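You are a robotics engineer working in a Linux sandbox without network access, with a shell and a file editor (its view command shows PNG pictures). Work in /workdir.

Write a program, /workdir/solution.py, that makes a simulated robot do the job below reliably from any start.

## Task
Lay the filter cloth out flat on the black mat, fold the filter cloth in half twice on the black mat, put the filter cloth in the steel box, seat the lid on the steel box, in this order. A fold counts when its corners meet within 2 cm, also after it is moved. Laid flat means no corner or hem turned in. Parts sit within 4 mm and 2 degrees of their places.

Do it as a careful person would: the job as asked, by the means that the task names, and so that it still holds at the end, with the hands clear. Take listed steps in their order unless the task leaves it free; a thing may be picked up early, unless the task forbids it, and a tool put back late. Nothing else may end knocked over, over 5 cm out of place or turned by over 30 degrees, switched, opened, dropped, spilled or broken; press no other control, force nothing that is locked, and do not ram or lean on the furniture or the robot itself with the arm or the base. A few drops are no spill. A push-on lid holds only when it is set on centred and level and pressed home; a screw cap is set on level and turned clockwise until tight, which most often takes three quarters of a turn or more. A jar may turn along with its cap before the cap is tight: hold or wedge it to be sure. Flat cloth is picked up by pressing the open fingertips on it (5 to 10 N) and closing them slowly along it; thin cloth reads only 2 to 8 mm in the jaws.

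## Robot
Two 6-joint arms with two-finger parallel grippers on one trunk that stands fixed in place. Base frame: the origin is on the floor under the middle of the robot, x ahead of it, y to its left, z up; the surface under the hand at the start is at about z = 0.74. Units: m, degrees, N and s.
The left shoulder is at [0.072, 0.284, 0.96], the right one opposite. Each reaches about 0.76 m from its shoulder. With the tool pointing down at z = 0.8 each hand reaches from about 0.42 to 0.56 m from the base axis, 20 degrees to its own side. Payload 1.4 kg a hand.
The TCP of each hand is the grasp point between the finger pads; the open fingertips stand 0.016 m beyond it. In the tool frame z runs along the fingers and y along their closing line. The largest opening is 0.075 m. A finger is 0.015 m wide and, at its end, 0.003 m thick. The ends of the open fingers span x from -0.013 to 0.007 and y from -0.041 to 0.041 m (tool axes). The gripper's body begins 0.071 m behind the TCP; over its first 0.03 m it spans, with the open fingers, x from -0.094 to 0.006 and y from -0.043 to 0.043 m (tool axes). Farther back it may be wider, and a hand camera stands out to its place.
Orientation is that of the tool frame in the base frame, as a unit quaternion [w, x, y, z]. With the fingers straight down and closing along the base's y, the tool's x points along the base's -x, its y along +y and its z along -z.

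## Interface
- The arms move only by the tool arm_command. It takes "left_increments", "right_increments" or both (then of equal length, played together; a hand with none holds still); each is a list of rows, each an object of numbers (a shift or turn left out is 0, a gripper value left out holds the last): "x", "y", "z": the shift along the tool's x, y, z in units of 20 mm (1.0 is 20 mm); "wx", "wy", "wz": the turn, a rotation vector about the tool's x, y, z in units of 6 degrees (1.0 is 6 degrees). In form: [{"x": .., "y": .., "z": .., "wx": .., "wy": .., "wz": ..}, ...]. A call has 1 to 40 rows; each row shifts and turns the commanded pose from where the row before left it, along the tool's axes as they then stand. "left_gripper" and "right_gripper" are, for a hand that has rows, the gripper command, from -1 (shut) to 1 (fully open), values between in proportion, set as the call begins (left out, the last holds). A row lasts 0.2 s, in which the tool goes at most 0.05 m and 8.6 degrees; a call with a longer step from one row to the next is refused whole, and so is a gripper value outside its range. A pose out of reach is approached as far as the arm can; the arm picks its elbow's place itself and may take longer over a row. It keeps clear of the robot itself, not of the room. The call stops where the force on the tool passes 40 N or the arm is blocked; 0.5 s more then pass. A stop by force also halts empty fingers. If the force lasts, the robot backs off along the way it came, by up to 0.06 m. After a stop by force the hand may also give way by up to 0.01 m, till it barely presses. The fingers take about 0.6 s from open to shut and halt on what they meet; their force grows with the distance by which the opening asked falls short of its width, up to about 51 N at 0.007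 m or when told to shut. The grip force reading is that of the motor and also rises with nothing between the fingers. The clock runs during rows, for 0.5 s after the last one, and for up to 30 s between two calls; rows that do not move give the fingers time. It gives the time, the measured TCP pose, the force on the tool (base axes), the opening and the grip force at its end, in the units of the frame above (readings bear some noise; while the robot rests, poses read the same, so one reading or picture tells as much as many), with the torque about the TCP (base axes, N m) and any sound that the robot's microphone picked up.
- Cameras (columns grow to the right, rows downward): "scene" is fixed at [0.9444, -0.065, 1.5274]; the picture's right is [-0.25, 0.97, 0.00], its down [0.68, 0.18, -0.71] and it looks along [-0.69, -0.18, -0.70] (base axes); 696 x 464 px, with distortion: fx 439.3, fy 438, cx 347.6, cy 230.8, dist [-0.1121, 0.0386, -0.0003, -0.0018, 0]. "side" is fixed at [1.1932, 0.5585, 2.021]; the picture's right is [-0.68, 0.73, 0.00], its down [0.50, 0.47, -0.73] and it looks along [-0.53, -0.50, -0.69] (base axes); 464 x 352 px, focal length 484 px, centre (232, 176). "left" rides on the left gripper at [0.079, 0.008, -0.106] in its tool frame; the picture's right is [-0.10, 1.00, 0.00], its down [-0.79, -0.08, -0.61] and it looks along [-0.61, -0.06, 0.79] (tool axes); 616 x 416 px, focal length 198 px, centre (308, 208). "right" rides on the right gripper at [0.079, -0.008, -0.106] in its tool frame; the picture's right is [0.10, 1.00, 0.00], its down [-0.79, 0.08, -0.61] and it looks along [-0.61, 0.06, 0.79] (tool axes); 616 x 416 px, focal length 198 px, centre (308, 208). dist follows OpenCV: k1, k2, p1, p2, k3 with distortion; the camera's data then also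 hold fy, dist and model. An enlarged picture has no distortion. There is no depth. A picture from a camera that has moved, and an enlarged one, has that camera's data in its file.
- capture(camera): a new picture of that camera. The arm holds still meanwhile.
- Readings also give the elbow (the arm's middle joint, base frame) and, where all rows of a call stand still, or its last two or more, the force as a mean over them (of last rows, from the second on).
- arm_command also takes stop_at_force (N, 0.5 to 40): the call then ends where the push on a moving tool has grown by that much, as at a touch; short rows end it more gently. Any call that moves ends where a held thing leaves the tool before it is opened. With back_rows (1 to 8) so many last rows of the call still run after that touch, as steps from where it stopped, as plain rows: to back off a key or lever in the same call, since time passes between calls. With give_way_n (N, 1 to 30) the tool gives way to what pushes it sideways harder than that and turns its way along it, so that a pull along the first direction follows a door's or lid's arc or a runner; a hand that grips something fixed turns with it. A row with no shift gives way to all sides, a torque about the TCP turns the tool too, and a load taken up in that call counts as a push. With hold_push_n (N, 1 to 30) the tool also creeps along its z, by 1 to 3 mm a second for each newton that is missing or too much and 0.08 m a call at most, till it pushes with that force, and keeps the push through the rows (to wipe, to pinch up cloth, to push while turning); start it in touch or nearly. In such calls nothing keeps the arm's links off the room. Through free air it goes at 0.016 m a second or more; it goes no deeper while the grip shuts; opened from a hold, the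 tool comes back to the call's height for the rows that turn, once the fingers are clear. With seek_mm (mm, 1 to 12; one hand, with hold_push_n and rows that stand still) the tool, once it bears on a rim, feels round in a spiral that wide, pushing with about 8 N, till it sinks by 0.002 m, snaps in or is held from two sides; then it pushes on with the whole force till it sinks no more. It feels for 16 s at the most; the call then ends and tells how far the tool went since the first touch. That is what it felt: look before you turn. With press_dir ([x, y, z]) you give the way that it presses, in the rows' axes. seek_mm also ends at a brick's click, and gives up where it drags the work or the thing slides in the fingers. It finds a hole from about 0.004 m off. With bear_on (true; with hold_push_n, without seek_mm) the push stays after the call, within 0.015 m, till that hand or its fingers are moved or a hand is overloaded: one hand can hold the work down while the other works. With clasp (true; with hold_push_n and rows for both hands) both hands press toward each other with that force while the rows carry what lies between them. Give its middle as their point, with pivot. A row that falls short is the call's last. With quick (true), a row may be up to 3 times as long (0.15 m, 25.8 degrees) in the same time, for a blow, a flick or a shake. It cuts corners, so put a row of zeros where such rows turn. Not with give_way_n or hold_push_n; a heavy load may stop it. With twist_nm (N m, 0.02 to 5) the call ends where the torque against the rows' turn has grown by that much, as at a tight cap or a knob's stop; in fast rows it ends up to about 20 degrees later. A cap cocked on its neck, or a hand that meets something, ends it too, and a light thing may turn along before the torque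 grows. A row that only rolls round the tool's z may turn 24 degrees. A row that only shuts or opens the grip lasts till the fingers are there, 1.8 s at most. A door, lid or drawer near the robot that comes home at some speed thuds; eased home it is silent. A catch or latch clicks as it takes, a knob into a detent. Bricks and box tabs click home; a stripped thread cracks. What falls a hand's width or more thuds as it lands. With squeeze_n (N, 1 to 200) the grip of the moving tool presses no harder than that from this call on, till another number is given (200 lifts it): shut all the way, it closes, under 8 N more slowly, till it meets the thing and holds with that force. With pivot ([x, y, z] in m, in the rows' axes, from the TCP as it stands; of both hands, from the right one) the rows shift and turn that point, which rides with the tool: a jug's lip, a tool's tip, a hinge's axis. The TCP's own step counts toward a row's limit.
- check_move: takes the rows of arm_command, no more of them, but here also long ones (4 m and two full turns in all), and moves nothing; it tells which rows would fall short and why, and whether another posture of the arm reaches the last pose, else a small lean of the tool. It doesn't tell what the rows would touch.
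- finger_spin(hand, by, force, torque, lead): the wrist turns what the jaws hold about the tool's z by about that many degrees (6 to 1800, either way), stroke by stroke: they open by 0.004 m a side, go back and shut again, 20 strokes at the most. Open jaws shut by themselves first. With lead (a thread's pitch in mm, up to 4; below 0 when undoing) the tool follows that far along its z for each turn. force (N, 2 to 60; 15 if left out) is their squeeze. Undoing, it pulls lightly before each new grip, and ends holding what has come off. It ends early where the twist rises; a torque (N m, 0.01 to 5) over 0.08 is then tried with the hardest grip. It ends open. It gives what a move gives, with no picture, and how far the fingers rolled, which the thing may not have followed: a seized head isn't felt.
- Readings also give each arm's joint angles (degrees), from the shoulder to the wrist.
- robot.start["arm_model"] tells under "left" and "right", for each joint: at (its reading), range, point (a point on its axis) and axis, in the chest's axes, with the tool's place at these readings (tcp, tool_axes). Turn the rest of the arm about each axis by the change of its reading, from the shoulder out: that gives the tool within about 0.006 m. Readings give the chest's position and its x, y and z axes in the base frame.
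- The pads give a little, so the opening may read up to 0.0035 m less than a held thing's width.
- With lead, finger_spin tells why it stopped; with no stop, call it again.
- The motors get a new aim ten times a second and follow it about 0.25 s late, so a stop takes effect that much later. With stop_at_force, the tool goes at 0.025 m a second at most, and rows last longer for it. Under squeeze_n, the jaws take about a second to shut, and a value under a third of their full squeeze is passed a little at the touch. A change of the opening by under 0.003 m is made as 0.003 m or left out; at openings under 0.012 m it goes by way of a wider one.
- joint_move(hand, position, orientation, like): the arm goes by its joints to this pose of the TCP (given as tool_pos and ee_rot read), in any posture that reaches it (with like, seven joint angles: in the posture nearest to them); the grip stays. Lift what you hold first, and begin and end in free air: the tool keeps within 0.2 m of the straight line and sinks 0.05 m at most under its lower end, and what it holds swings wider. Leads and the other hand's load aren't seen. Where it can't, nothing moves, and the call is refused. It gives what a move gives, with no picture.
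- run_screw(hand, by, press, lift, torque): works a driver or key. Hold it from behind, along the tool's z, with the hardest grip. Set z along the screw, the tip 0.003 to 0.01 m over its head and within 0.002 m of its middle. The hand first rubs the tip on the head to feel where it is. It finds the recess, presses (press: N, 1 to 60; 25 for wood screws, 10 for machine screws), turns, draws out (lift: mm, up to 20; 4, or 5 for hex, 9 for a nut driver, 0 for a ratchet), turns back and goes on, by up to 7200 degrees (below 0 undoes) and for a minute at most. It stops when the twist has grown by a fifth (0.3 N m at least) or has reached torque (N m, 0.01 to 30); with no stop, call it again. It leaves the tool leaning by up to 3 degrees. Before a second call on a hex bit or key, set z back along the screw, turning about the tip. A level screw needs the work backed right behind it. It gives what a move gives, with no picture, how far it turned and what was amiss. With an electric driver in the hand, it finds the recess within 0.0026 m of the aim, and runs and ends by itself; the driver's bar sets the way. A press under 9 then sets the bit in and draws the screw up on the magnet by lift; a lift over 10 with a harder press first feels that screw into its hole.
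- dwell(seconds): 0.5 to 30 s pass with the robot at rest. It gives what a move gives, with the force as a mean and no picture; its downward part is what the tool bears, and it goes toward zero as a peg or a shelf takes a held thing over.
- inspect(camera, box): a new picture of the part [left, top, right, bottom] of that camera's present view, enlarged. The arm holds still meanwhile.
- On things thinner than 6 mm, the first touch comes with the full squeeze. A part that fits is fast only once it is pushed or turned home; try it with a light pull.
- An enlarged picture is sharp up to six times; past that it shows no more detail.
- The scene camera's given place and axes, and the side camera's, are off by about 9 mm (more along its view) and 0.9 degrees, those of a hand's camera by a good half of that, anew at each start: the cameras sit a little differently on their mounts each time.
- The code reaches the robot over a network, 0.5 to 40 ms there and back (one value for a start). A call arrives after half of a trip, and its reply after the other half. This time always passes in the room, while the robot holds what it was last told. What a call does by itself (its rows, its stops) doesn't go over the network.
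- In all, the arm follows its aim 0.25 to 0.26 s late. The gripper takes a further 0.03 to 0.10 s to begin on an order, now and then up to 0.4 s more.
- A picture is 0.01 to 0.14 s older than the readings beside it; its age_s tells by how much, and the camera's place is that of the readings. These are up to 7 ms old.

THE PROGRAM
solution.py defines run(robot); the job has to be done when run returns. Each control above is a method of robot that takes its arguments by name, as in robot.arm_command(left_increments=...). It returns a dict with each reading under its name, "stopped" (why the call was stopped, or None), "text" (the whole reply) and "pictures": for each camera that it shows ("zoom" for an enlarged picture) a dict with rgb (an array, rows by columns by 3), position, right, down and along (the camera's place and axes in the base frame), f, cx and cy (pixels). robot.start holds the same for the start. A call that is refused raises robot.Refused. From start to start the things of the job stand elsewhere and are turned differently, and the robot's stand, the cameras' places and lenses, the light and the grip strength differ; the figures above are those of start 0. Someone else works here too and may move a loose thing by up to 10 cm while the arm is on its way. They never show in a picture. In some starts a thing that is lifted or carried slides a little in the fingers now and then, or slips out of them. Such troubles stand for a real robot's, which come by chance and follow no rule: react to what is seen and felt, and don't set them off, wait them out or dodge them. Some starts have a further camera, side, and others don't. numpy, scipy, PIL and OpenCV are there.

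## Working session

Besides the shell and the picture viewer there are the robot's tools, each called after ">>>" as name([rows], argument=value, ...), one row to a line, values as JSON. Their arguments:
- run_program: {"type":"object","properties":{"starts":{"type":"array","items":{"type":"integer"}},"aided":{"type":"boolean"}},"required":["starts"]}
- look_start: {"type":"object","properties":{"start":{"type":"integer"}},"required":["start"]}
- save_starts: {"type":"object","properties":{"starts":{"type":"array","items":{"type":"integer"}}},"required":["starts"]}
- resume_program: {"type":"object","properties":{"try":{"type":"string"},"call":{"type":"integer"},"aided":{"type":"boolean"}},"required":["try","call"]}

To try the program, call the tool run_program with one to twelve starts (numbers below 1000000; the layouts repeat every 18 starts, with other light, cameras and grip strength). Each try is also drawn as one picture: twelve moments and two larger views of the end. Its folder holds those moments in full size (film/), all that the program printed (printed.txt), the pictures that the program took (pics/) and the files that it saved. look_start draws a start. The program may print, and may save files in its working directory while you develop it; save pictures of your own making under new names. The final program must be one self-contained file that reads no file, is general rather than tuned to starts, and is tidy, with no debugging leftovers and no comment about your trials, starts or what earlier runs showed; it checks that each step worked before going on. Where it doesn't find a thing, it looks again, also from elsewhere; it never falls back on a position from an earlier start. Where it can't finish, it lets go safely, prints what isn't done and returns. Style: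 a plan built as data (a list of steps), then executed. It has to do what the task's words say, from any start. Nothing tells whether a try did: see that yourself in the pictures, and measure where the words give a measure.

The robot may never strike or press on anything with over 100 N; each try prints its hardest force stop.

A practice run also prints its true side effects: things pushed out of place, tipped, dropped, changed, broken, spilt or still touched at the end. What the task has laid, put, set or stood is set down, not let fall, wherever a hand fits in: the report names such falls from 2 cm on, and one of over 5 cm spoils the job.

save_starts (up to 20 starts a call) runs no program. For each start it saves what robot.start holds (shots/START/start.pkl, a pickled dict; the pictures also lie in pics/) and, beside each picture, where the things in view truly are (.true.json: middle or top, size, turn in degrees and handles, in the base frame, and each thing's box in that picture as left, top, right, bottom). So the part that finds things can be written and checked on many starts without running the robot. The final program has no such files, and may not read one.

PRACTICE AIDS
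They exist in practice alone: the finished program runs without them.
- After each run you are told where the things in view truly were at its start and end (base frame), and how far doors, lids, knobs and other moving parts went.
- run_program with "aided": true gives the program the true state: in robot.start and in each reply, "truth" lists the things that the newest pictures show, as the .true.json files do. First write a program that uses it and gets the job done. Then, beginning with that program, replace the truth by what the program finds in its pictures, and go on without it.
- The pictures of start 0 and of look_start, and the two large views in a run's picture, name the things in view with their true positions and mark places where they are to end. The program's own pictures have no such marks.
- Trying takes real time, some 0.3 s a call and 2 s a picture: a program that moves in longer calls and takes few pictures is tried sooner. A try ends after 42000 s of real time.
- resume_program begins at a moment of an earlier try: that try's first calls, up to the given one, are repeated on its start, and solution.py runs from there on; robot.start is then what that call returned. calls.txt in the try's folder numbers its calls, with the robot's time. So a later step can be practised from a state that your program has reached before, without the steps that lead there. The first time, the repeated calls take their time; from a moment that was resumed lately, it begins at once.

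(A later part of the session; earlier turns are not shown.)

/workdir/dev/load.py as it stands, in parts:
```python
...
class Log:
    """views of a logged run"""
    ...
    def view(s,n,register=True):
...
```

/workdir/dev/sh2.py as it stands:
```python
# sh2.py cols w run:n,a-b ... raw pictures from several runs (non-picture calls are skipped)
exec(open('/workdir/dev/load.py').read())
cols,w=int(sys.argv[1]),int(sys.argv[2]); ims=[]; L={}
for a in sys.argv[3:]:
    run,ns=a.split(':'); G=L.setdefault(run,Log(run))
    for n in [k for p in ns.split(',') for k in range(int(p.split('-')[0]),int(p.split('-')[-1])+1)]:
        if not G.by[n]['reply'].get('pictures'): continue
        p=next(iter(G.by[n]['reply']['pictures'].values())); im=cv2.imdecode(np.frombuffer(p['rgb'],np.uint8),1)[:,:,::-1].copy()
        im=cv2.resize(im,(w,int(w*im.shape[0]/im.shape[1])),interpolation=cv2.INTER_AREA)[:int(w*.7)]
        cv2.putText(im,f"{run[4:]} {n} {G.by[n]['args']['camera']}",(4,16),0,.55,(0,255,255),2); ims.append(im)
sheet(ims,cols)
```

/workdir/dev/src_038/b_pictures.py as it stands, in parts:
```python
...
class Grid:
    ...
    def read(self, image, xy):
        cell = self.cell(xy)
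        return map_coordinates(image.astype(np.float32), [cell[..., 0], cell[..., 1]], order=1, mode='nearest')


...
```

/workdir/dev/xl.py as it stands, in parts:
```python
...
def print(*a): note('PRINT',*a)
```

```bash
cd /workdir; cat dev/load.py dev/harness.py dev/build.py
```

```text
import sys,pickle,json,time,glob
for f in sorted(glob.glob('/workdir/src/[a-y]_*.py')): exec(compile(open(f).read(),f,'exec'))
np.set_printoptions(precision=3,suppress=True,linewidth=200)
class Log:
    """views of a logged run"""
    def __init__(s,name):
        s.D=pickle.load(open(f'/workdir/runs/{name}/log.pkl','rb')); s.log=s.D['log']; s.by={e['n']:e for e in s.log}
    def survey(s,n):
        k=min(k for k in s.D['states'] if k>=n); sv=Survey.__new__(Survey); sv.__dict__.update(pickle.loads(s.D['states'][k]['survey'])); sv.fixed={k:{**v,'rgb':np.zeros(v['rgb'],np.uint8)} for k,v in getattr(sv,'fixed',{}).items()}; return sv
    def pics(s): return [(e['n'],e['name'],e['args']['camera']) for e in s.log if e['name'] in('capture','inspect')]
    def view(s,n,register=True):
        e=s.by[n]; cam=e['args']['camera']; p=dict(next(iter(e['reply']['pictures'].values())))
        p['rgb']=cv2.imdecode(np.frombuffer(p['rgb'],np.uint8),1)[:,:,::-1]
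        sv=s.survey(n); v=sv.view(cam,p)
        if cam in HANDS and register:
            if e['name']=='capture': v.registered=sv.register(v)
            else:
                m=max(k for k,nm,c in s.pics() if k<n and nm=='capture' and c==cam); w=s.view(m); v.place,v.axes=w.place,w.axes
        v.hidden=s.rig(n,sv).hidden(v)
        return v
    def rig(s,n,sv=None):
        st=dict(s.D['start'])
        for e in s.log:
            if e['n']<=n: st.update({k:v for k,v in e['reply'].items() if k.startswith(('left_','right_'))})
        r=type('R',(),dict(start=st)); return Rig(r,sv or s.survey(n))
    def looks(s):
        'groups of pictures taken without a move between'
        out=[];cur=[]
        for e in s.log:
            if e['name'] in('capture','inspect'): cur.append(e['n'])
            elif cur: out.append(cur);cur=[]
        return out+([cur] if cur else [])
    def rounds(s):
        return [ns for ns in s.looks() if s.by[ns[0]]['name']=='inspect' and s.by[ns[-1]]['name']=='capture' and len(ns)>=3]
    def corners(s,ns):
        T=next((t for t in map(s.truth,ns) if t),None); return None if T is None else s.to_mat(T['own_corners'])
    def truth(s,n,name='filter cloth'):
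        T=s.by[n]['reply'].get('truth') or []; return next((t for t in T if t['name']==name),None)
    def to_mat(s,p):
        m=s.D['extra']['mat'] if s.D.get('extra') else next(t for t in s.D['start']['truth'] if t['name']=='black mat')
        return (np.array(p,float)-[m['top'][0],m['top'][1],0])@about_z(rad(m['yaw']+90))
def sheet(ims,cols,out='/workdir/dev/t.png',w=None):
    if w: ims=[cv2.resize(i,(w,int(round(w*i.shape[0]/i.shape[1]))),interpolation=cv2.INTER_AREA) for i in ims]
    H=max(i.shape[0] for i in ims); W=max(i.shape[1] for i in ims)
    ims=[np.pad(i,((0,H-i.shape[0]),(0,W-i.shape[1]),(0,0))) for i in ims]
    while len(ims)%cols: ims.append(np.zeros_like(ims[0]))
    cv2.imwrite(out,np.vstack([np.hstack(ims[k:k+cols]) for k in range(0,len(ims),cols)])[:,:,::-1])
def top(v,o=None,C=None,low=(-.26,-.24),high=(.24,.46),cs=True):
    g=TABLE_GRID; im=np.ascontiguousarray(g.draw(v,v.rgb,MAT_Z+.001).astype(np.uint8))
    P=lambda p:tuple(int(round(k)) for k in g.cell(p)[::-1])
    if o is not None and len(o.points):
        cv2.polylines(im,[np.int32(np.round(g.cell(o.points)[:,::-1]))],True,(0,255,0),1)
        for c in (o.corners if cs else []):
            cv2.line(im,P(c.xy),P(c.xy+.02*c.inward),(0,255,255),1); cv2.putText(im,f'{c.doubt:.0f}',P(c.xy-.015*c.inward),0,.45,(255,255,0) if c.doubt<4 else (0,200,255))
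    if C is not None:
        for i,p in enumerate(C): cv2.circle(im,P(p),4,(255,0,0),1)
    a,b=g.cell(low).astype(int),g.cell(high).astype(int)
    return np.ascontiguousarray(im[a[0]:b[0],a[1]:b[1]])


# ================= dev harness
import pickle, time, base64, zlib, builtins
np.set_printoptions(precision=3, suppress=True, linewidth=200)
def pack(sv):
    d = dict(sv.__dict__); d['fixed'] = {k: {**v, 'rgb': v['rgb'].shape} for k, v in d['fixed'].items()}
    return pickle.dumps(d)
def unpack(b):
    sv = Survey.__new__(Survey); sv.__dict__.update(pickle.loads(b))
    sv.fixed = {k: {**v, 'rgb': np.zeros(v['rgb'], np.uint8)} for k, v in sv.fixed.items()}
    return sv
class Spy:
    def __init__(s, robot, n=0):
        s.robot, s.start, s.Refused, s.n, s.log, s.rig, s.extra, s.truth, s.t = robot, robot.start, robot.Refused, n, [], None, None, robot.start.get('truth'), 0
        s.states = {}
    def __getattr__(s, name):
        f = getattr(s.robot, name)
        def g(**k):
            if s.rig is not None:
                s.states[s.n] = dict(survey=pack(s.rig.survey), hands=[dict(aim=s.aims[i], goal=h.goal, load=s.loads[i], opening=h.opening) for i, h in enumerate(s.rig.hands)])
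            r = f(**k); s.n += 1; s.t = r.get('time_s', s.t)
            if s.rig is not None: s.aims = [h.aim.copy() for h in s.rig.hands]; s.loads = [h.load.copy() for h in s.rig.hands]
            if r.get('truth'): s.truth = r['truth']
            s.log.append(dict(n=s.n, name=name, args=k, reply=dict(r), x=None if s.rig is None else s.rig.survey.x.copy(), aims=getattr(s, 'aims', None)))
            if name == 'arm_command':
                odd = [l for l in r['text'].split('\n') if not l.startswith(('left_', 'right_', 'chest', 'time_s', 'truth', 'stops so far')) and 'joints allow' not in l]
                if odd: note('!!', ' '.join(odd)[:130])
            return r
        return g
    def attach(s, rig):
        s.rig = rig; s.aims = [h.aim.copy() for h in rig.hands]; s.loads = [h.load.copy() for h in rig.hands]
    def thing(s, name):
        return next((t for t in s.truth if t['name'] == name), None)
    def save(s):
        if s.rig is not None:
            s.states[s.n] = dict(survey=pack(s.rig.survey), hands=[dict(aim=h.aim, goal=h.goal, load=h.load, opening=h.opening) for h in s.rig.hands])
        for e in s.log:
            for p in e['reply'].get('pictures', {}).values():
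                if not isinstance(p['rgb'], bytes): p['rgb'] = cv2.imencode('.jpg', p['rgb'][:, :, ::-1], [cv2.IMWRITE_JPEG_QUALITY, 91, cv2.IMWRITE_JPEG_SAMPLING_FACTOR, cv2.IMWRITE_JPEG_SAMPLING_FACTOR_444])[1].tobytes()
        pickle.dump(dict(log=s.log, states=s.states, start=s.start, extra=dict(mat=s.mat, more=s.extra)), open('log.pkl', 'wb'))
def dev_rig(robot):
    if RESUME is None:
        spy = Spy(robot); survey = start_survey(spy); rig = Rig(spy, survey); spy.attach(rig)
        spy.mat = spy.thing('black mat') if spy.truth else None
        return spy, rig, False
    R = pickle.loads(zlib.decompress(base64.b64decode(RESUME)))
    def off(r): return abs(r[2]['time_s'] - robot.start.get('time_s', r[2]['time_s'])) + norm(np.subtract(r[2]['right_tool_pos'], robot.start.get('right_tool_pos', r[2]['right_tool_pos'])))
    n, st, start = min(R, key=off)
    spy = Spy(robot, n); survey = unpack(st['survey'])
    spy.start = {**start, **{k: v for k, v in robot.start.items()}, 'truth': start['truth']}; spy.mat = start.get('mat'); spy.truth = start['truth']
    rig = Rig(spy, survey)
    for h, d in zip(rig.hands, st['hands']): h.__dict__.update(d)
    spy.attach(rig)
    return spy, rig, True
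def to_mat(spy, p):
    m = spy.mat; p = np.array(p, float)
    return (p - [m['top'][0], m['top'][1], 0]) @ about_z(rad(m['yaw'] + 90))
SPY = []
def note(*a):
    with open('notes.txt', 'a') as f: builtins.print(f'[{SPY[0].n} {SPY[0].t:.0f}s]' if SPY else '', *[(x * 1e3).round().astype(int).tolist() if isinstance(x, np.ndarray) else f'{x:.3f}' if isinstance(x, float) else x for x in a], file=f)
def say(spy, *a): note(*a)
def stage(tag, scoops=None, margin=None):
    spy = SPY[0]; rig = spy.rig; n0 = spy.n
    if scoops:
        if margin: rig.fixed_views([s.hand.tip for s in scoops], margin)
        elif spy.truth: [spy.inspect(camera=s.hand.name,box=[238,140,378,234]) for s in scoops]
    T = next((t for e in spy.log[::-1][:(spy.n - n0 if scoops else 7)] for t in e['reply'].get('truth') or [] if t['name'] == 'filter cloth'), None)
    if T is None: return note('==', tag, *[f'w{s.hand.width * 1e4:.0f}' for s in scoops or []])
    C = to_mat(spy, T['own_corners'])
    if not scoops: return note('==', tag, 'open', T['lies_open'], 'top', T['top_z'], C - [0, 0, MAT_Z], 'D', np.sort([norm(C[i] - C[j]) for i in range(4) for j in range(i)]))
    if margin:
        a, b = [s.hand.tip for s in scoops]; u = unit(np.r_[(a - b)[:2], 0]); F = np.array([np.cross(u, UP), u, UP]).T; m = (a + b) / 2
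        L = (C - [m[0], m[1], MAT_Z]) @ F
        return note('  ', tag, 'tips z', np.array([a[2], b[2]]) - MAT_Z, 'span', norm(a - b), 'w', [round(s.hand.width * 1e4) for s in scoops], 'corners(fwd,left,z)', L[np.lexsort((L[:, 0], L[:, 1] < 0))], 'D', np.sort([norm(C[i] - C[j]) for i in range(4) for j in range(i)]))
    out = []
    for s in scoops:
        t, A = s.hand.pose(); k = np.argsort(norm(C - t, axis=1))[:s.layers]
        out += [f'{s.hand.name[0]} w{s.hand.width * 1e4:.0f} z{(t[2] - MAT_Z) * 1e3:.0f} pinch {(s.pinch - s.xy) @ s.inward * 1e3:.0f} tool', (C[k] - t) @ A]
    note('  ', tag, *out)
def run(robot):
    spy, rig, resumed = dev_rig(robot); SPY[:] = [spy]
    try: experiment(spy, rig, resumed)
    except Exception:
        import traceback; note(traceback.format_exc())
    spy.save()
# build.py exp.py [run_dir call]...  -> dev solution ; build.py final -> final solution
import sys,glob,pickle,base64,zlib
src=''.join(open(f).read() for f in sorted(glob.glob('/workdir/src/[a-y]_*.py')))
if sys.argv[1]=='final':
    out=''.join(l for l in (src+open('/workdir/src/z_run.py').read()).splitlines(True) if not l.lstrip().startswith(('note(','stage(','stage_')))
else:
    res=None
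    if len(sys.argv)>2:
        R=[]
        for run,n in zip(sys.argv[2::2],map(int,sys.argv[3::2])):
            D=pickle.load(open(f'/workdir/runs/{run}/log.pkl','rb'))
            st={k:v for k,v in D['start'].items() if k not in('pictures','text')}; T={t['name']:t for t in st.get('truth') or []}
            for e in D['log']:
                if e['n']<=n: st.update({k:v for k,v in e['reply'].items() if k not in('pictures','text')}); T.update({t['name']:t for t in e['reply'].get('truth') or []})
            st['truth']=list(T.values())
            if 'mat' not in st: st['mat']=next((t for t in D['start'].get('truth',[]) if t['name']=='black mat'),None)
            R.append((n,D['states'][n],st))
        res=base64.b64encode(zlib.compress(pickle.dumps(R))).decode()
    out=src+open('/workdir/dev/harness.py').read()+f'RESUME={res!r}\n'+open('/workdir/dev/xl.py').read()+open('/workdir/dev/xc.py').read()+open('/workdir/dev/xs.py').read()+open(sys.argv[1]).read()
compile(out,'s','exec');open('/workdir/solution.py','w').write(out)
```

```bash
cd /workdir; cat dev/an92.py; python3 dev/an92.py 038_start119 352 372; grep -n "" runs/038_start119/notes.txt | sed -n '/\[34[0-9]/,/\[40[0-9]/p' | cut -c1-260 | head -60
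```

```text
exec(open('/workdir/dev/load.py').read())
G=Log(sys.argv[1])
for n in range(int(sys.argv[2]),int(sys.argv[3])+1):
    e=G.by[n]; r=e['reply']
    if e['name'] in('capture','inspect'): continue
    rig=G.rig(n)
    print(n,e['name'],{k:(len(v) if isinstance(v,list) else v) for k,v in e['args'].items()},'t',r['time_s'],(r.get('stopped') or '')[:60])
    for h in rig.hands:
        if h.name+'_increments' in e['args']: print('    ',h.name,'tip',(h.tip-[0,0,MAT_Z]).round(3),'q',np.degrees(h.q).round(),'F',r[h.name+'_wrist_force'],'w',h.width,'crowd %.3f'%h.crowding(h.q).max(),'gap %.3f'%gap_between(rig.left.balls(),rig.right.balls()))
    if r.get('stopped'): print(r['text'][:700])
360 arm_command {'left_gripper': -0.09333333333333327, 'right_gripper': -0.09333333333333327, 'left_increments': 14, 'right_increments': 14} t 397.1 
     left tip [0.154 0.183 0.092] q [-11.  67.  32.  67. -16. -31.] F [-9.3, 1.4, -0.7] w 0.0338 crowd 0.000 gap 0.166
     right tip [ 0.169 -0.105  0.098] q [18. 67. 27. 63.  8. 26.] F [-9.8, -2.2, -0.5] w 0.0338 crowd 0.000 gap 0.166
363 dwell {'seconds': 1.0} t 399.1 
365 arm_command {'left_increments': 14, 'right_increments': 14} t 402.9 
     left tip [-0.192  0.175  0.329] q [-36. -20.  98.  76.  -3.  -1.] F [2.5, 0.1, 2.8] w 0.0338 crowd 0.000 gap 0.196
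     right tip [-0.19  -0.128  0.325] q [ 44. -20.  96.  73.  -0.   1.] F [3.3, 0.7, 4.3] w 0.0338 crowd 0.000 gap 0.196
368 dwell {'seconds': 1.0} t 404.7 
111:[343 388s] == area 0.1033 open 0.980 top 0.754 [[-162, -114, 8], [152, -117, 10], [160, 196, 1], [-159, 196, 11]] D [310, 313, 314, 319, 441, 447]
112:[343 388s] quad sides [324, 317, 320, 312] bulge [6, 3, 4, 3] blunt [9, 0, 8, 4] angle [92, 91, 90, 96]
113:[347 388s]    TIP 344 4 [-166, 199] [740, -673] own 3 in 7.3 z 11.0 blunt 9.3 [9, 4, 9, 1]
114:[351 388s]    TIP 348 4 [158, 195] [-712, -702] own 2 in -1.9 z 1.0 blunt 0.0 [1, 1, 1, 1]
115:[355 388s]    TIP 352 4 [157, -122] [-695, 719] own 1 in 6.9 z 10.0 blunt 8.3 [0, 4, 2, 10]
116:[359 388s]    TIP 356 4 [-163, -113] [729, 684] own 0 in -0.2 z 8.0 blunt 4.3 [2, 4, 0, 3]
117:[359 388s]   limpness [-4, 5]
118:[359 388s] quad sides [324, 317, 320, 312] bulge [6, 3, 4, 3] blunt [9, 0, 8, 4] angle [92, 91, 90, 96]
119:[359 388s] quad sides [324, 317, 320, 312] bulge [6, 3, 4, 3] blunt [9, 0, 8, 4] angle [92, 91, 90, 96]
120:[359 388s] #### turn the cloth the right way 1
121:[364 399s] aim failed
122:[364 399s] PRINT turn the cloth the right way: the cloth cannot be turned over
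123:[373 405s] == area 0.0569 open 0.980 top 0.754 [[-162, -114, 8], [152, -117, 10], [160, 196, 1], [-159, 196, 11]] D [310, 313, 314, 319, 441, 447]
124:[373 405s] #### spread the cloth out 6
125:[378 415s]  miss [-5, 1]
126:[378 415s] press l [-164.  132.] in -44 face 46 tilt 0 z-1 off -5,1 F12 step 1.3 |
127:[381 419s]   swept w23 lag 5 z-0.9
128:[383 420s]    held Scoop l sw0 op34 st1.3 ld0 sl0.85 | w23 z14 pinch 23 tool [[-34, 37, 0]]
129:[394 439s] == area 0.0344 open 0.390 top 0.777 [[50, 95, 1], [119, -88, 9], [91, -1, 1], [-19, 195, 9]] D [92, 104, 122, 196, 225, 315]
130:[394 439s] #### spread the cloth out 7
131:[394 439s] hem cost 6.850
132:[402 451s]  miss [-1, -1] [1, 8]
```

```bash
cd /workdir; cat src/a_geometry.py | sed -n 1,150p
```

```text
"""Spread a filter cloth on the mat, fold it twice, box it and seat the lid.

Lengths are in metres and angles in radians. Places are held in the mat frame:
the origin is on the floor under the mat's middle, x points to the wall, y to the left.
"""
import re
from collections import Counter, namedtuple
from contextlib import suppress
from functools import cached_property
from itertools import permutations

import cv2
import numpy as np
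from scipy.interpolate import interp1d
from scipy.ndimage import gaussian_filter1d, map_coordinates, minimum_filter1d
from scipy.optimize import least_squares
from scipy.spatial.transform import Rotation

rad = np.radians
norm = np.linalg.norm

MAT_Z = 0.742
MAT_HALF = np.array([0.215, 0.200])
TABLE_SIDES = np.array([0.364, 0.455, 0.245, 0.465])
SIDE_NORMALS = np.array([[1., 0, 0], [0, 1, 0], [-1, 0, 0], [0, -1, 0]])
UP = np.array([0., 0, 1])


class Failed(Exception):
    """A step cannot be finished."""


class Spoilt(Failed):
    """A step has failed in a way that leaves the folds in doubt."""


# ---------------------------------------------------------------- geometry

def turn(vector):
    return cv2.Rodrigues(np.asarray(vector, float))[0]


def turn_vector(matrix):
    return Rotation.from_matrix(matrix).as_rotvec()


def about_z(angle):
    return turn([0, 0, angle])


def unit(vector):
    vector = np.asarray(vector, float)
    return vector / np.maximum(norm(vector, axis=-1, keepdims=True), 1e-12)


def heading(vector):
    return np.arctan2(vector[1], vector[0])


def direction(angle):
    return np.array([np.cos(angle), np.sin(angle)])


def left_of(vector):
    return np.stack([-vector[..., 1], vector[..., 0]], -1)


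def wrap(angle, period=2 * np.pi):
    return (angle + period / 2) % period - period / 2


def at(xy, height=0.0):
    """The point at this height over the mat's surface."""
    return np.array([xy[0], xy[1], MAT_Z + height])


class Square:
    """A square block: its middle, the heading of one side, half its side, and the height and slope of its top."""

    def __init__(self, middle, yaw, half, height=0.0, slope=(0.0, 0.0)):
        self.middle, self.yaw, self.half, self.height = np.array(middle[:2]), wrap(yaw, np.pi / 2), half, height
        self.slope = np.array(slope)

    def top(self, xy):
        """The points of its top's plane over these places."""
        return np.concatenate([xy, MAT_Z + self.height + (xy - self.middle) @ self.slope[:, None]], -1)

    def local(self, points):
        return (np.asarray(points)[..., :2] - self.middle) @ about_z(self.yaw)[:2, :2]

    def corners(self):
        return self.middle + self.half * np.array([[1, 1], [-1, 1], [-1, -1], [1, -1]]) @ about_z(-self.yaw)[:2, :2]

    def outside(self, points):
        """How far the points lie outside the square, seen from above; negative inside."""
        beyond = np.abs(self.local(points)) - self.half
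        return norm(np.maximum(beyond, 0), axis=-1) + np.minimum(beyond.max(-1), 0)

    def gaps(self, balls):
        """How far each ball (x, y, z, radius) is from the walls."""
        return np.hypot(self.outside(balls), np.maximum(balls[:, 2] - MAT_Z - self.height, 0)) - balls[:, 3]


# ---------------------------------------------------------------- arm kinematics

SHOULDER_OFFSET, UPPER_ARM, FOREARM, FOREARM_BEND, WRIST_LINK = 0.02, 0.264, 0.25224, rad(13.76), 0.074
WRIST_TO_TCP = np.array([0.044, 0, 0.1663])
TCP_TO_TIP = np.array([-0.001, 0, 0.0185])
FINGERS_DOWN = np.diag([-1., 1, -1])
JOINT_LOW = rad([-140, -80, 26, -84, -80, -113])
JOINT_HIGH = rad([140, 112, 168, 84, 80, 113])


def chain(q):
    """Elbow, wrist pitch joint, wrist centre, TCP and tool axes, from the arm's foot."""
    swing = about_z(q[0])
    elbow = np.array([SHOULDER_OFFSET + UPPER_ARM * np.sin(q[1]), 0, UPPER_ARM * np.cos(q[1])])
    slope = q[1] + q[2] - FOREARM_BEND
    joint = elbow + FOREARM * np.array([np.sin(slope), 0, np.cos(slope)])
    pitch = swing @ turn([0, q[1] + q[2] + q[3] - np.pi, 0])
    axes = pitch @ turn([q[4], 0, 0]) @ about_z(q[5]) @ FINGERS_DOWN
    wrist = swing @ joint - WRIST_LINK * pitch[:, 2]
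    return swing @ elbow, swing @ joint, wrist, wrist + axes @ WRIST_TO_TCP, axes


def solve_chain(tcp, axes):
    """Joint angles for a TCP pose; the elbow angle goes negative where it is too far."""
    wrist = tcp - axes @ WRIST_TO_TCP
    swing = heading(wrist)
    local = about_z(-swing) @ axes @ FINGERS_DOWN
    pitch = np.arctan2(local[0, 2], local[2, 2])
    side = -np.arcsin(np.clip(local[1, 2], -1, 1))
    roll = np.arctan2(local[1, 0], local[1, 1])
    out = np.hypot(*wrist[:2]) + WRIST_LINK * np.sin(pitch) - SHOULDER_OFFSET
    high = wrist[2] + WRIST_LINK * np.cos(pitch)
    cosine = (out ** 2 + high ** 2 - UPPER_ARM ** 2 - FOREARM ** 2) / (2 * UPPER_ARM * FOREARM)
    bend = np.arccos(np.clip(cosine, -1, 1))
    lift = np.arctan2(out, high) - np.arctan2(FOREARM * np.sin(bend), UPPER_ARM + FOREARM * np.cos(bend))
    elbow = bend + FOREARM_BEND - max(cosine - 1, 0)
    return np.array([swing, lift, elbow, pitch + np.pi - lift - elbow, side, roll])


def stiction(q):
    """How far each joint trails its aim; the shoulder's friction grows with its load."""
    return rad([0.44, max(0.85 + 0.9 * np.sin(q[1]), 0.6), 1.1, 1.25, 1.05, 0.95])


def joint_room(q):
    """The smallest distance of any joint from the end of its working range."""
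    return min((q - JOINT_LOW).min(), (JOINT_HIGH - q).min())
```

```bash
cd /workdir; cat > dev/an100.py <<'E'
exec(open('/workdir/dev/load.py').read())
G=Log(sys.argv[1])
for n in range(int(sys.argv[2]),int(sys.argv[3])+1):
    e=G.by[n]; r=e['reply']
    if e['name']=='inspect': continue
    s=f"{n} {e['name']} {e['args'].get('camera','')} t{r.get('time_s')}"
    if 'right_joint angles' in r: s+=f" R {r['right_joint angles']} {r['right_tool_pos']} {r['right_ee_rot']}"
    if e['name']=='capture' and e['args']['camera']=='right':
        v=G.view(n); p=next(iter(r['pictures'].values())); s+=f" q {np.degrees(v.q).round(1)} reg {v.registered} age {p.get('age_s')} pos {p['position']}"
    print(s)
E
python3 dev/an100.py 038_start119 336 400
```

```text
336 arm_command  t383.7 R [-44.0, -9.4, 0.0, 92.4, 70.1, 92.4, 0.3] [0.2581, -0.5011, 1.0761] [0.208, 0.371, 0.899, -0.106]
337 arm_command  t387.8 R [44.0, -20.1, 0.0, 96.9, 69.3, 90.2, -1.0] [0.2422, -0.1263, 1.0982] [0.272, -0.365, 0.884, 0.105]
338 capture left tNone
339 capture right tNone q [ 43.7 -20.1  97.   69.2  -0.1   1.2] reg True age 0.09 pos [ 0.16  -0.218  1.141]
360 arm_command  t397.1 R [18.0, 67.2, 0.0, 27.1, 63.1, 82.4, -25.6] [0.5991, -0.1209, 0.8652] [0.199, -0.376, 0.904, 0.052]
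361 capture left tNone
362 capture right tNone q [18.  68.  25.7 63.8  7.7 25.7] reg False age 0.099 pos [ 0.522 -0.203  0.93 ]
363 dwell  t399.1 R [18.0, 68.0, 0.0, 27.4, 64.0, 82.3, -25.6] [0.5935, -0.1229, 0.8558] [0.182, -0.376, 0.907, 0.054]
364 capture right tNone q [18.  68.5 26.6 64.5  7.7 25.7] reg False age 0.081 pos [ 0.518 -0.204  0.923]
365 arm_command  t402.9 R [43.5, -19.6, 0.0, 96.0, 73.3, 90.1, -0.8] [0.2339, -0.1361, 1.0949] [0.244, -0.364, 0.894, 0.094]
366 capture left tNone
367 capture right tNone q [ 43.2 -19.8  96.2  73.    0.1   1. ] reg False age 0.09 pos [ 0.153 -0.225  1.146]
368 dwell  t404.7 R [43.6, -20.2, 0.0, 95.9, 72.4, 90.1, -0.7] [0.2355, -0.1346, 1.0993] [0.256, -0.362, 0.891, 0.099]
369 capture right tNone q [ 43.3 -20.2  96.1  72.3   0.    1. ] reg False age 0.105 pos [ 0.154 -0.224  1.146]
374 arm_command  t410.7 R [-43.8, -9.2, 0.0, 92.4, 69.4, 92.7, 0.2] [0.2608, -0.5033, 1.0756] [0.211, 0.369, 0.899, -0.109]
375 capture left tNone
376 arm_command  t412.6 R [-43.8, -9.1, 0.0, 92.4, 69.3, 92.7, 0.2] [0.2609, -0.5035, 1.0758] [0.211, 0.369, 0.899, -0.109]
377 arm_command  t413.8 R [-43.8, -9.1, 0.0, 92.4, 69.3, 92.7, 0.2] [0.2609, -0.5036, 1.076] [0.211, 0.37, 0.898, -0.109]
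378 arm_command  t415.1 R [-43.9, -9.1, 0.0, 92.3, 69.3, 92.7, 0.2] [0.261, -0.5038, 1.0761] [0.212, 0.369, 0.898, -0.11]
380 arm_command  t416.1 R [-43.9, -9.1, 0.0, 92.3, 69.3, 92.7, 0.2] [0.2612, -0.5038, 1.0758] [0.212, 0.369, 0.898, -0.11]
381 arm_command  t418.8 R [-43.9, -9.1, 0.0, 92.3, 69.3, 92.7, 0.3] [0.2614, -0.5041, 1.0761] [0.213, 0.37, 0.898, -0.11]
382 arm_command  t419.9 R [-43.9, -9.1, 0.0, 92.2, 69.3, 92.7, 0.3] [0.2615, -0.5042, 1.0762] [0.213, 0.37, 0.898, -0.11]
384 arm_command  t427.0 R [-43.9, -9.1, 0.0, 92.1, 69.2, 92.8, 0.3] [0.2616, -0.5048, 1.0771] [0.214, 0.371, 0.897, -0.111]
385 arm_command  t432.0 R [-43.9, -9.0, 0.0, 92.0, 69.2, 92.8, 0.3] [0.2617, -0.5051, 1.0776] [0.215, 0.371, 0.897, -0.111]
386 arm_command  t433.6 R [-44.0, -9.0, 0.0, 91.9, 69.2, 92.8, 0.3] [0.2616, -0.5055, 1.0777] [0.215, 0.371, 0.897, -0.111]
387 arm_command  t435.4 R [-44.0, -9.0, 0.0, 91.9, 69.2, 92.8, 0.3] [0.2616, -0.5056, 1.0778] [0.215, 0.371, 0.897, -0.111]
388 arm_command  t439.4 R [44.0, -20.2, 0.0, 96.9, 69.5, 90.2, -0.9] [0.2413, -0.1271, 1.0985] [0.271, -0.364, 0.885, 0.105]
389 capture left tNone
390 capture right tNone q [ 43.6 -20.2  97.   69.4  -0.    1.3] reg True age 0.084 pos [ 0.16  -0.219  1.142]
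395 arm_command  t444.7 R [22.1, 66.1, 0.0, 29.4, 65.0, 88.6, 0.4] [0.5675, -0.0891, 0.8618] [0.164, -0.188, 0.967, 0.045]
396 capture left tNone
397 capture right tNone q [22.1 66.  29.5 64.7  1.5 -0.4] reg False age 0.089 pos [ 0.472 -0.138  0.934]
398 dwell  t446.6 R [22.1, 67.1, 0.0, 30.9, 64.8, 88.6, 0.5] [0.5617, -0.0916, 0.8458] [0.144, -0.186, 0.971, 0.042]
399 capture right tNone q [22.1 67.3 30.5 65.   1.5 -0.5] reg False age 0.104 pos [ 0.468 -0.139  0.922]
400 arm_command  t448.5 R [24.3, 72.5, 0.0, 38.6, 52.3, 89.2, 2.8] [0.5576, -0.0701, 0.7643] [0.138, -0.186, 0.972, 0.04]
```

```bash
cd /workdir; python3 dev/sh2.py 4 480 038_start119:339,362,364,367,369,390,397,399; python3 - <<'E'
import pickle
D=pickle.load(open('/workdir/runs/038_start119/log.pkl','rb')); by={e['n']:e for e in D['log']}
for n in (337,360,363,365,368,388,395,398,400): print(n,by[n]['reply']['right_wrist_force'],by[n]['reply']['right_torque'],by[n]['reply']['right_grip_width'], by[n]['aims'] and (by[n]['aims'][1]*57.3).round(1)); 
print(by[363]['reply']['text'][:900])
E
```

```text
337 [3.0, 0.2, 4.0] [-0.11, 0.0, -0.07] 0.0177 [-44.2  -8.6  91.6  71.   -3.7  -1.2]
360 [-9.8, -2.2, -0.5] [-0.03, -0.1, -0.09] 0.0338 [ 44.2 -21.   97.8  68.1   0.9   2. ]
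363 [-12.8, -4.0, -1.4] [0.0, -0.1, -0.12] 0.0338 [17.6 68.9 26.9 64.3  8.9 26.4]
365 [3.3, 0.7, 4.3] [-0.07, 0.11, 0.09] 0.0338 [17.6 68.9 26.9 64.3  8.9 26.4]
368 [2.8, -0.1, 4.5] [-0.04, 0.12, 0.09] 0.0338 [ 44.2 -21.   97.8  70.6  -1.2   0.1]
388 [3.1, 1.7, 2.2] [0.04, -0.08, -0.12] 0.0338 [-44.2  -8.6  91.6  68.   -3.7  -1. ]
395 [-11.7, -3.5, -1.2] [-0.04, -0.11, 0.02] 0.0338 [ 44.2 -21.   97.8  70.6   0.9   2. ]
398 [-7.9, -2.5, -1.9] [-0.03, -0.13, 0.07] 0.0338 [21.6 67.6 29.4 65.8  2.2 -1.3]
400 [8.9, 3.5, 0.0] [0.01, 0.14, 0.05] 0.0338 [21.6 67.6 29.4 65.8  2.2 -1.3]
time_s: 399.1
left_tool_pos: [0.5827, 0.1709, 0.8465]
left_ee_rot: [0.148, 0.374, 0.909, -0.112]
left_wrist_force: [-9.9, 1.3, -0.2]
left_mean force: [-9.57, 1.06, -0.33]
left_torque: [0.06, 0.07, 0.06]
left_grip_width: 0.0338
left_finger_force: 0.1
left_joint angles: [11.4, 66.7, 0.0, 31.6, 67.0, 74.2, -31.2]
left_elbow: [0.3172, 0.248, 1.0641]
right_tool_pos: [0.5935, -0.1229, 0.8558]
right_ee_rot: [0.182, -0.376, 0.907, 0.054]
right_wrist_force: [-12.8, -4.0, -1.4]
right_mean force: [-9.43, -2.46, -0.98]
right_torque: [0.0, -0.1, -0.12]
right_grip_width: 0.0338
right_finger_force: 0.0
right_joint angles: [18.0, 68.0, 0.0, 27.4, 64.0, 82.3, -25.6]
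right_elbow: [0.312, -0.218, 1.0591]
chest position: [-0.0, 0.0001, 0.96]
chest axes: [[1.0, 0.0, 0.0], [0.0, 1.0, 0.0], [0.0, 0.0, 1.0]]
```

View /workdir/dev/t.png

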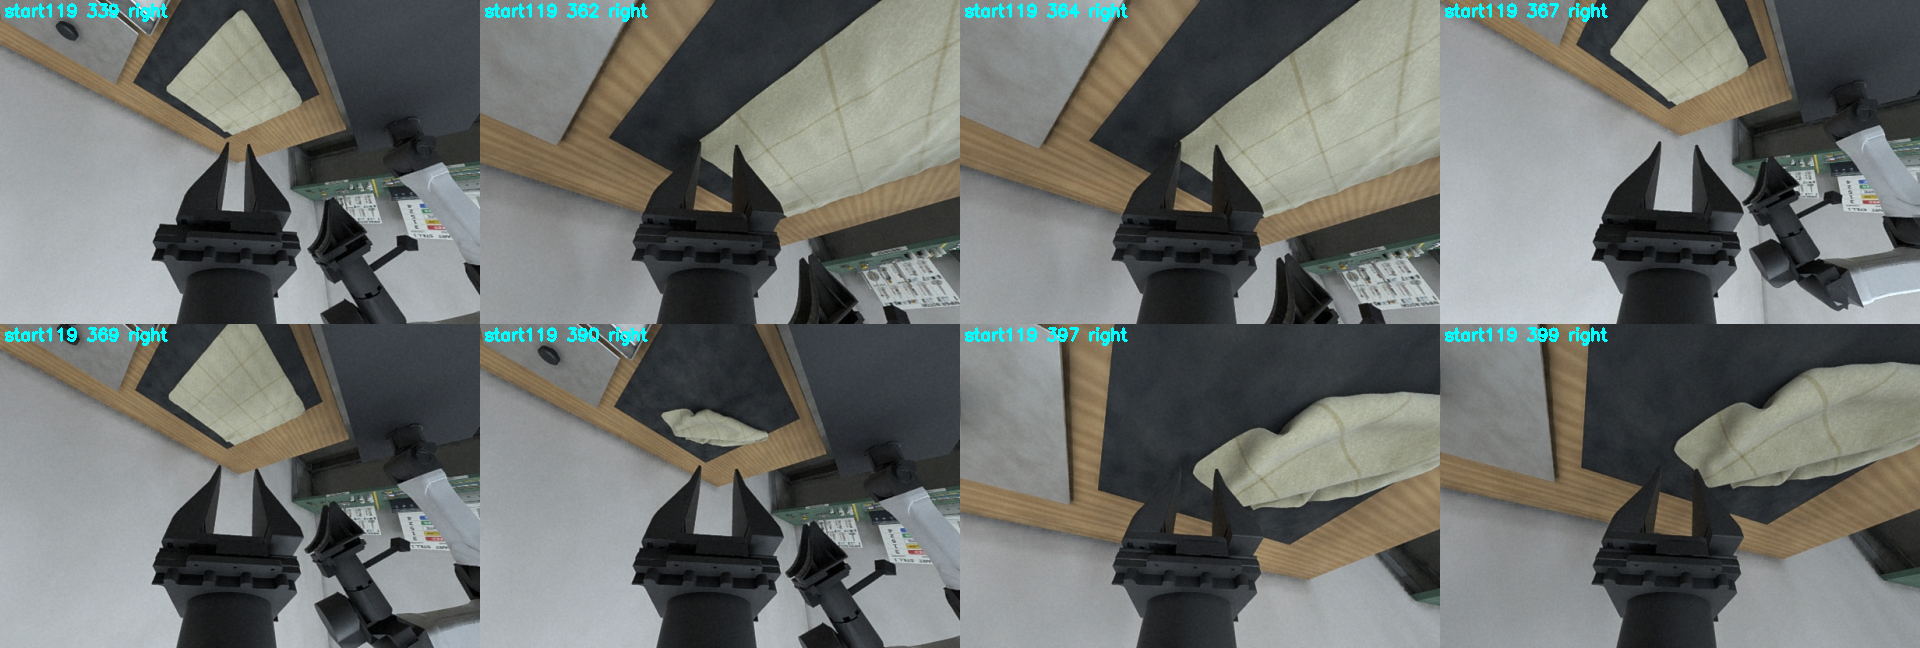

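```bash
cd /workdir; cat > dev/an101.py <<'E'
import pickle,glob,sys,numpy as np
for f in sorted(sum((glob.glob(f'/workdir/runs/{p}*/log.pkl') for p in sys.argv[1:]),[])):
    D=pickle.load(open(f,'rb')); L=D['log']; out=[]; tot=0
    for i,e in enumerate(L):
        tot+=e['name']=='capture'
        if e['name']=='dwell' and e['args']['seconds']==1.0 and L[i-1]['name']=='capture':
            cam=L[i-1]['args']['camera']; prev=next(x for x in L[i-1::-1] if x['name'] in('arm_command','joint_move'))
            a=np.array(prev['reply'][cam+'_joint angles']); b=np.array(e['reply'][cam+'_joint angles'])
            ok = i+2<len(L) and not np.allclose(L[i+2]['x'],L[i+1]['x'])
            out.append(f"{e['n']}{cam[0]} el{b[3]:.0f} d{np.abs(a-b).max():.1f} {'ok' if ok else 'NO'}")
    print(f.split('/')[3],tot,out)
E
python3 dev/an101.py 03
```

```text
030_start1 38 []
030_start10 37 ['77r el27 d2.0 NO', '126r el28 d0.9 ok']
030_start12 37 []
030_start13 40 ['155l el27 d0.9 ok']
030_start14 45 []
030_start17 41 []
030_start2 44 []
030_start4 36 ['178l el27 d2.1 ok']
030_start5 65 ['148r el28 d0.8 ok', '170r el24 d0.3 ok', '214r el28 d1.2 ok', '306r el32 d0.5 ok']
030_start7 37 []
030_start8 30 []
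030_start9 52 []
033_start19 70 []
033_start20 56 []Traceback (most recent call last):
  File "/workdir/dev/an101.py", line 3, in <module>
    D=pickle.load(open(f,'rb')); L=D['log']; out=[]; tot=0
EOFError: Ran out of input
```

```bash
cd /workdir; sed -i 's/    D=pickle.load(open(f,.rb.)); L=/    try: D=pickle.load(open(f,"rb"))\n    except Exception: continue\n    L=/' dev/an101.py; python3 dev/an101.py 033 034 035 036 037 038 | grep -v "\[\]"
```

```text
033_start28 73 ['78r el28 d1.1 NO', '95r el28 d0.9 NO', '146r el108 d0.3 ok', '185r el24 d0.9 NO', '215r el30 d1.1 ok', '325r el32 d1.0 ok']
033_start33 71 ['79l el33 d0.3 ok', '164l el29 d1.1 ok']
034_start41 70 ['161r el29 d3.3 ok', '320r el28 d2.7 ok', '350r el25 d1.9 NO', '383r el25 d1.6 ok']
035_start59 55 ['148r el32 d0.7 ok', '273r el28 d2.3 ok', '306r el30 d0.8 ok']
035_start60 72 ['78r el26 d1.2 ok', '110l el32 d0.8 NO', '134l el94 d0.4 ok', '171l el32 d2.0 NO', '205l el95 d0.4 ok', '215r el19 d0.8 ok', '244l el35 d0.8 ok', '262l el32 d1.1 ok', '277l el35 d0.6 ok', '305l el35 d0.6 ok', '338l el35 d0.3 ok', '371l el35 d0.6 ok', '389l el34 d0.7 ok']
035_start62 68 ['124l el24 d1.0 ok', '265l el27 d0.9 ok']
035_start64 60 ['260r el30 d0.2 ok', '291r el103 d0.2 ok', '333r el30 d1.8 ok']
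035_start66 74 ['136l el25 d0.6 ok']
036_start76 77 ['199l el31 d0.5 ok', '321l el32 d0.5 ok']
036_start77 61 ['51r el29 d0.9 ok', '142r el107 d0.3 ok', '463r el31 d0.5 ok']
036_start78 74 ['102l el29 d1.0 NO', '106l el92 d0.9 NO', '146l el30 d1.4 NO', '164l el34 d4.3 ok', '281l el27 d1.1 NO', '285l el92 d0.9 NO', '295l el34 d0.2 ok', '325l el41 d0.5 ok', '381l el30 d2.8 ok', '403l el94 d0.4 ok']
036_start80 67 ['50l el24 d0.4 ok']
036_start85 67 ['213l el26 d0.4 ok']
036_start87 65 ['107l el30 d0.7 ok', '156l el32 d0.6 ok', '186l el32 d0.3 ok', '317l el30 d0.2 ok', '398l el30 d0.6 ok', '431l el29 d1.1 ok']
037_start100 74 ['51r el32 d0.5 ok', '229r el102 d0.2 ok', '239r el102 d0.1 ok', '248r el28 d1.4 ok']
037_start101 56 ['49r el102 d0.4 ok', '82r el34 d1.2 ok', '228r el28 d0.8 NO']
037_start105 56 ['101l el28 d1.1 ok', '217l el28 d0.4 ok', '302l el30 d0.6 ok']
037_start116 73 ['203l el24 d1.0 ok']
037_start95 87 ['104r el106 d0.2 ok', '167r el26 d2.0 ok', '300r el25 d1.8 ok', '407r el23 d0.4 ok']
037_start98 59 ['51r el26 d1.3 ok']
038_start112 75 ['81l el29 d0.1 ok', '223l el32 d0.5 ok', '342l el30 d1.3 ok', '453l el30 d0.7 ok']
038_start113 63 ['201r el34 d2.2 ok']
038_start119 78 ['115r el32 d0.7 NO', '135r el32 d1.1 NO', '150r el32 d0.9 NO', '206r el29 d0.9 NO', '223r el31 d1.1 NO', '238r el34 d0.7 ok', '363r el27 d0.9 NO', '368r el96 d0.9 NO', '398r el31 d1.5 NO', '459r el33 d0.9 ok', '476r el32 d1.3 ok']
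038_start125 61 ['154l el26 d0.7 ok']
```

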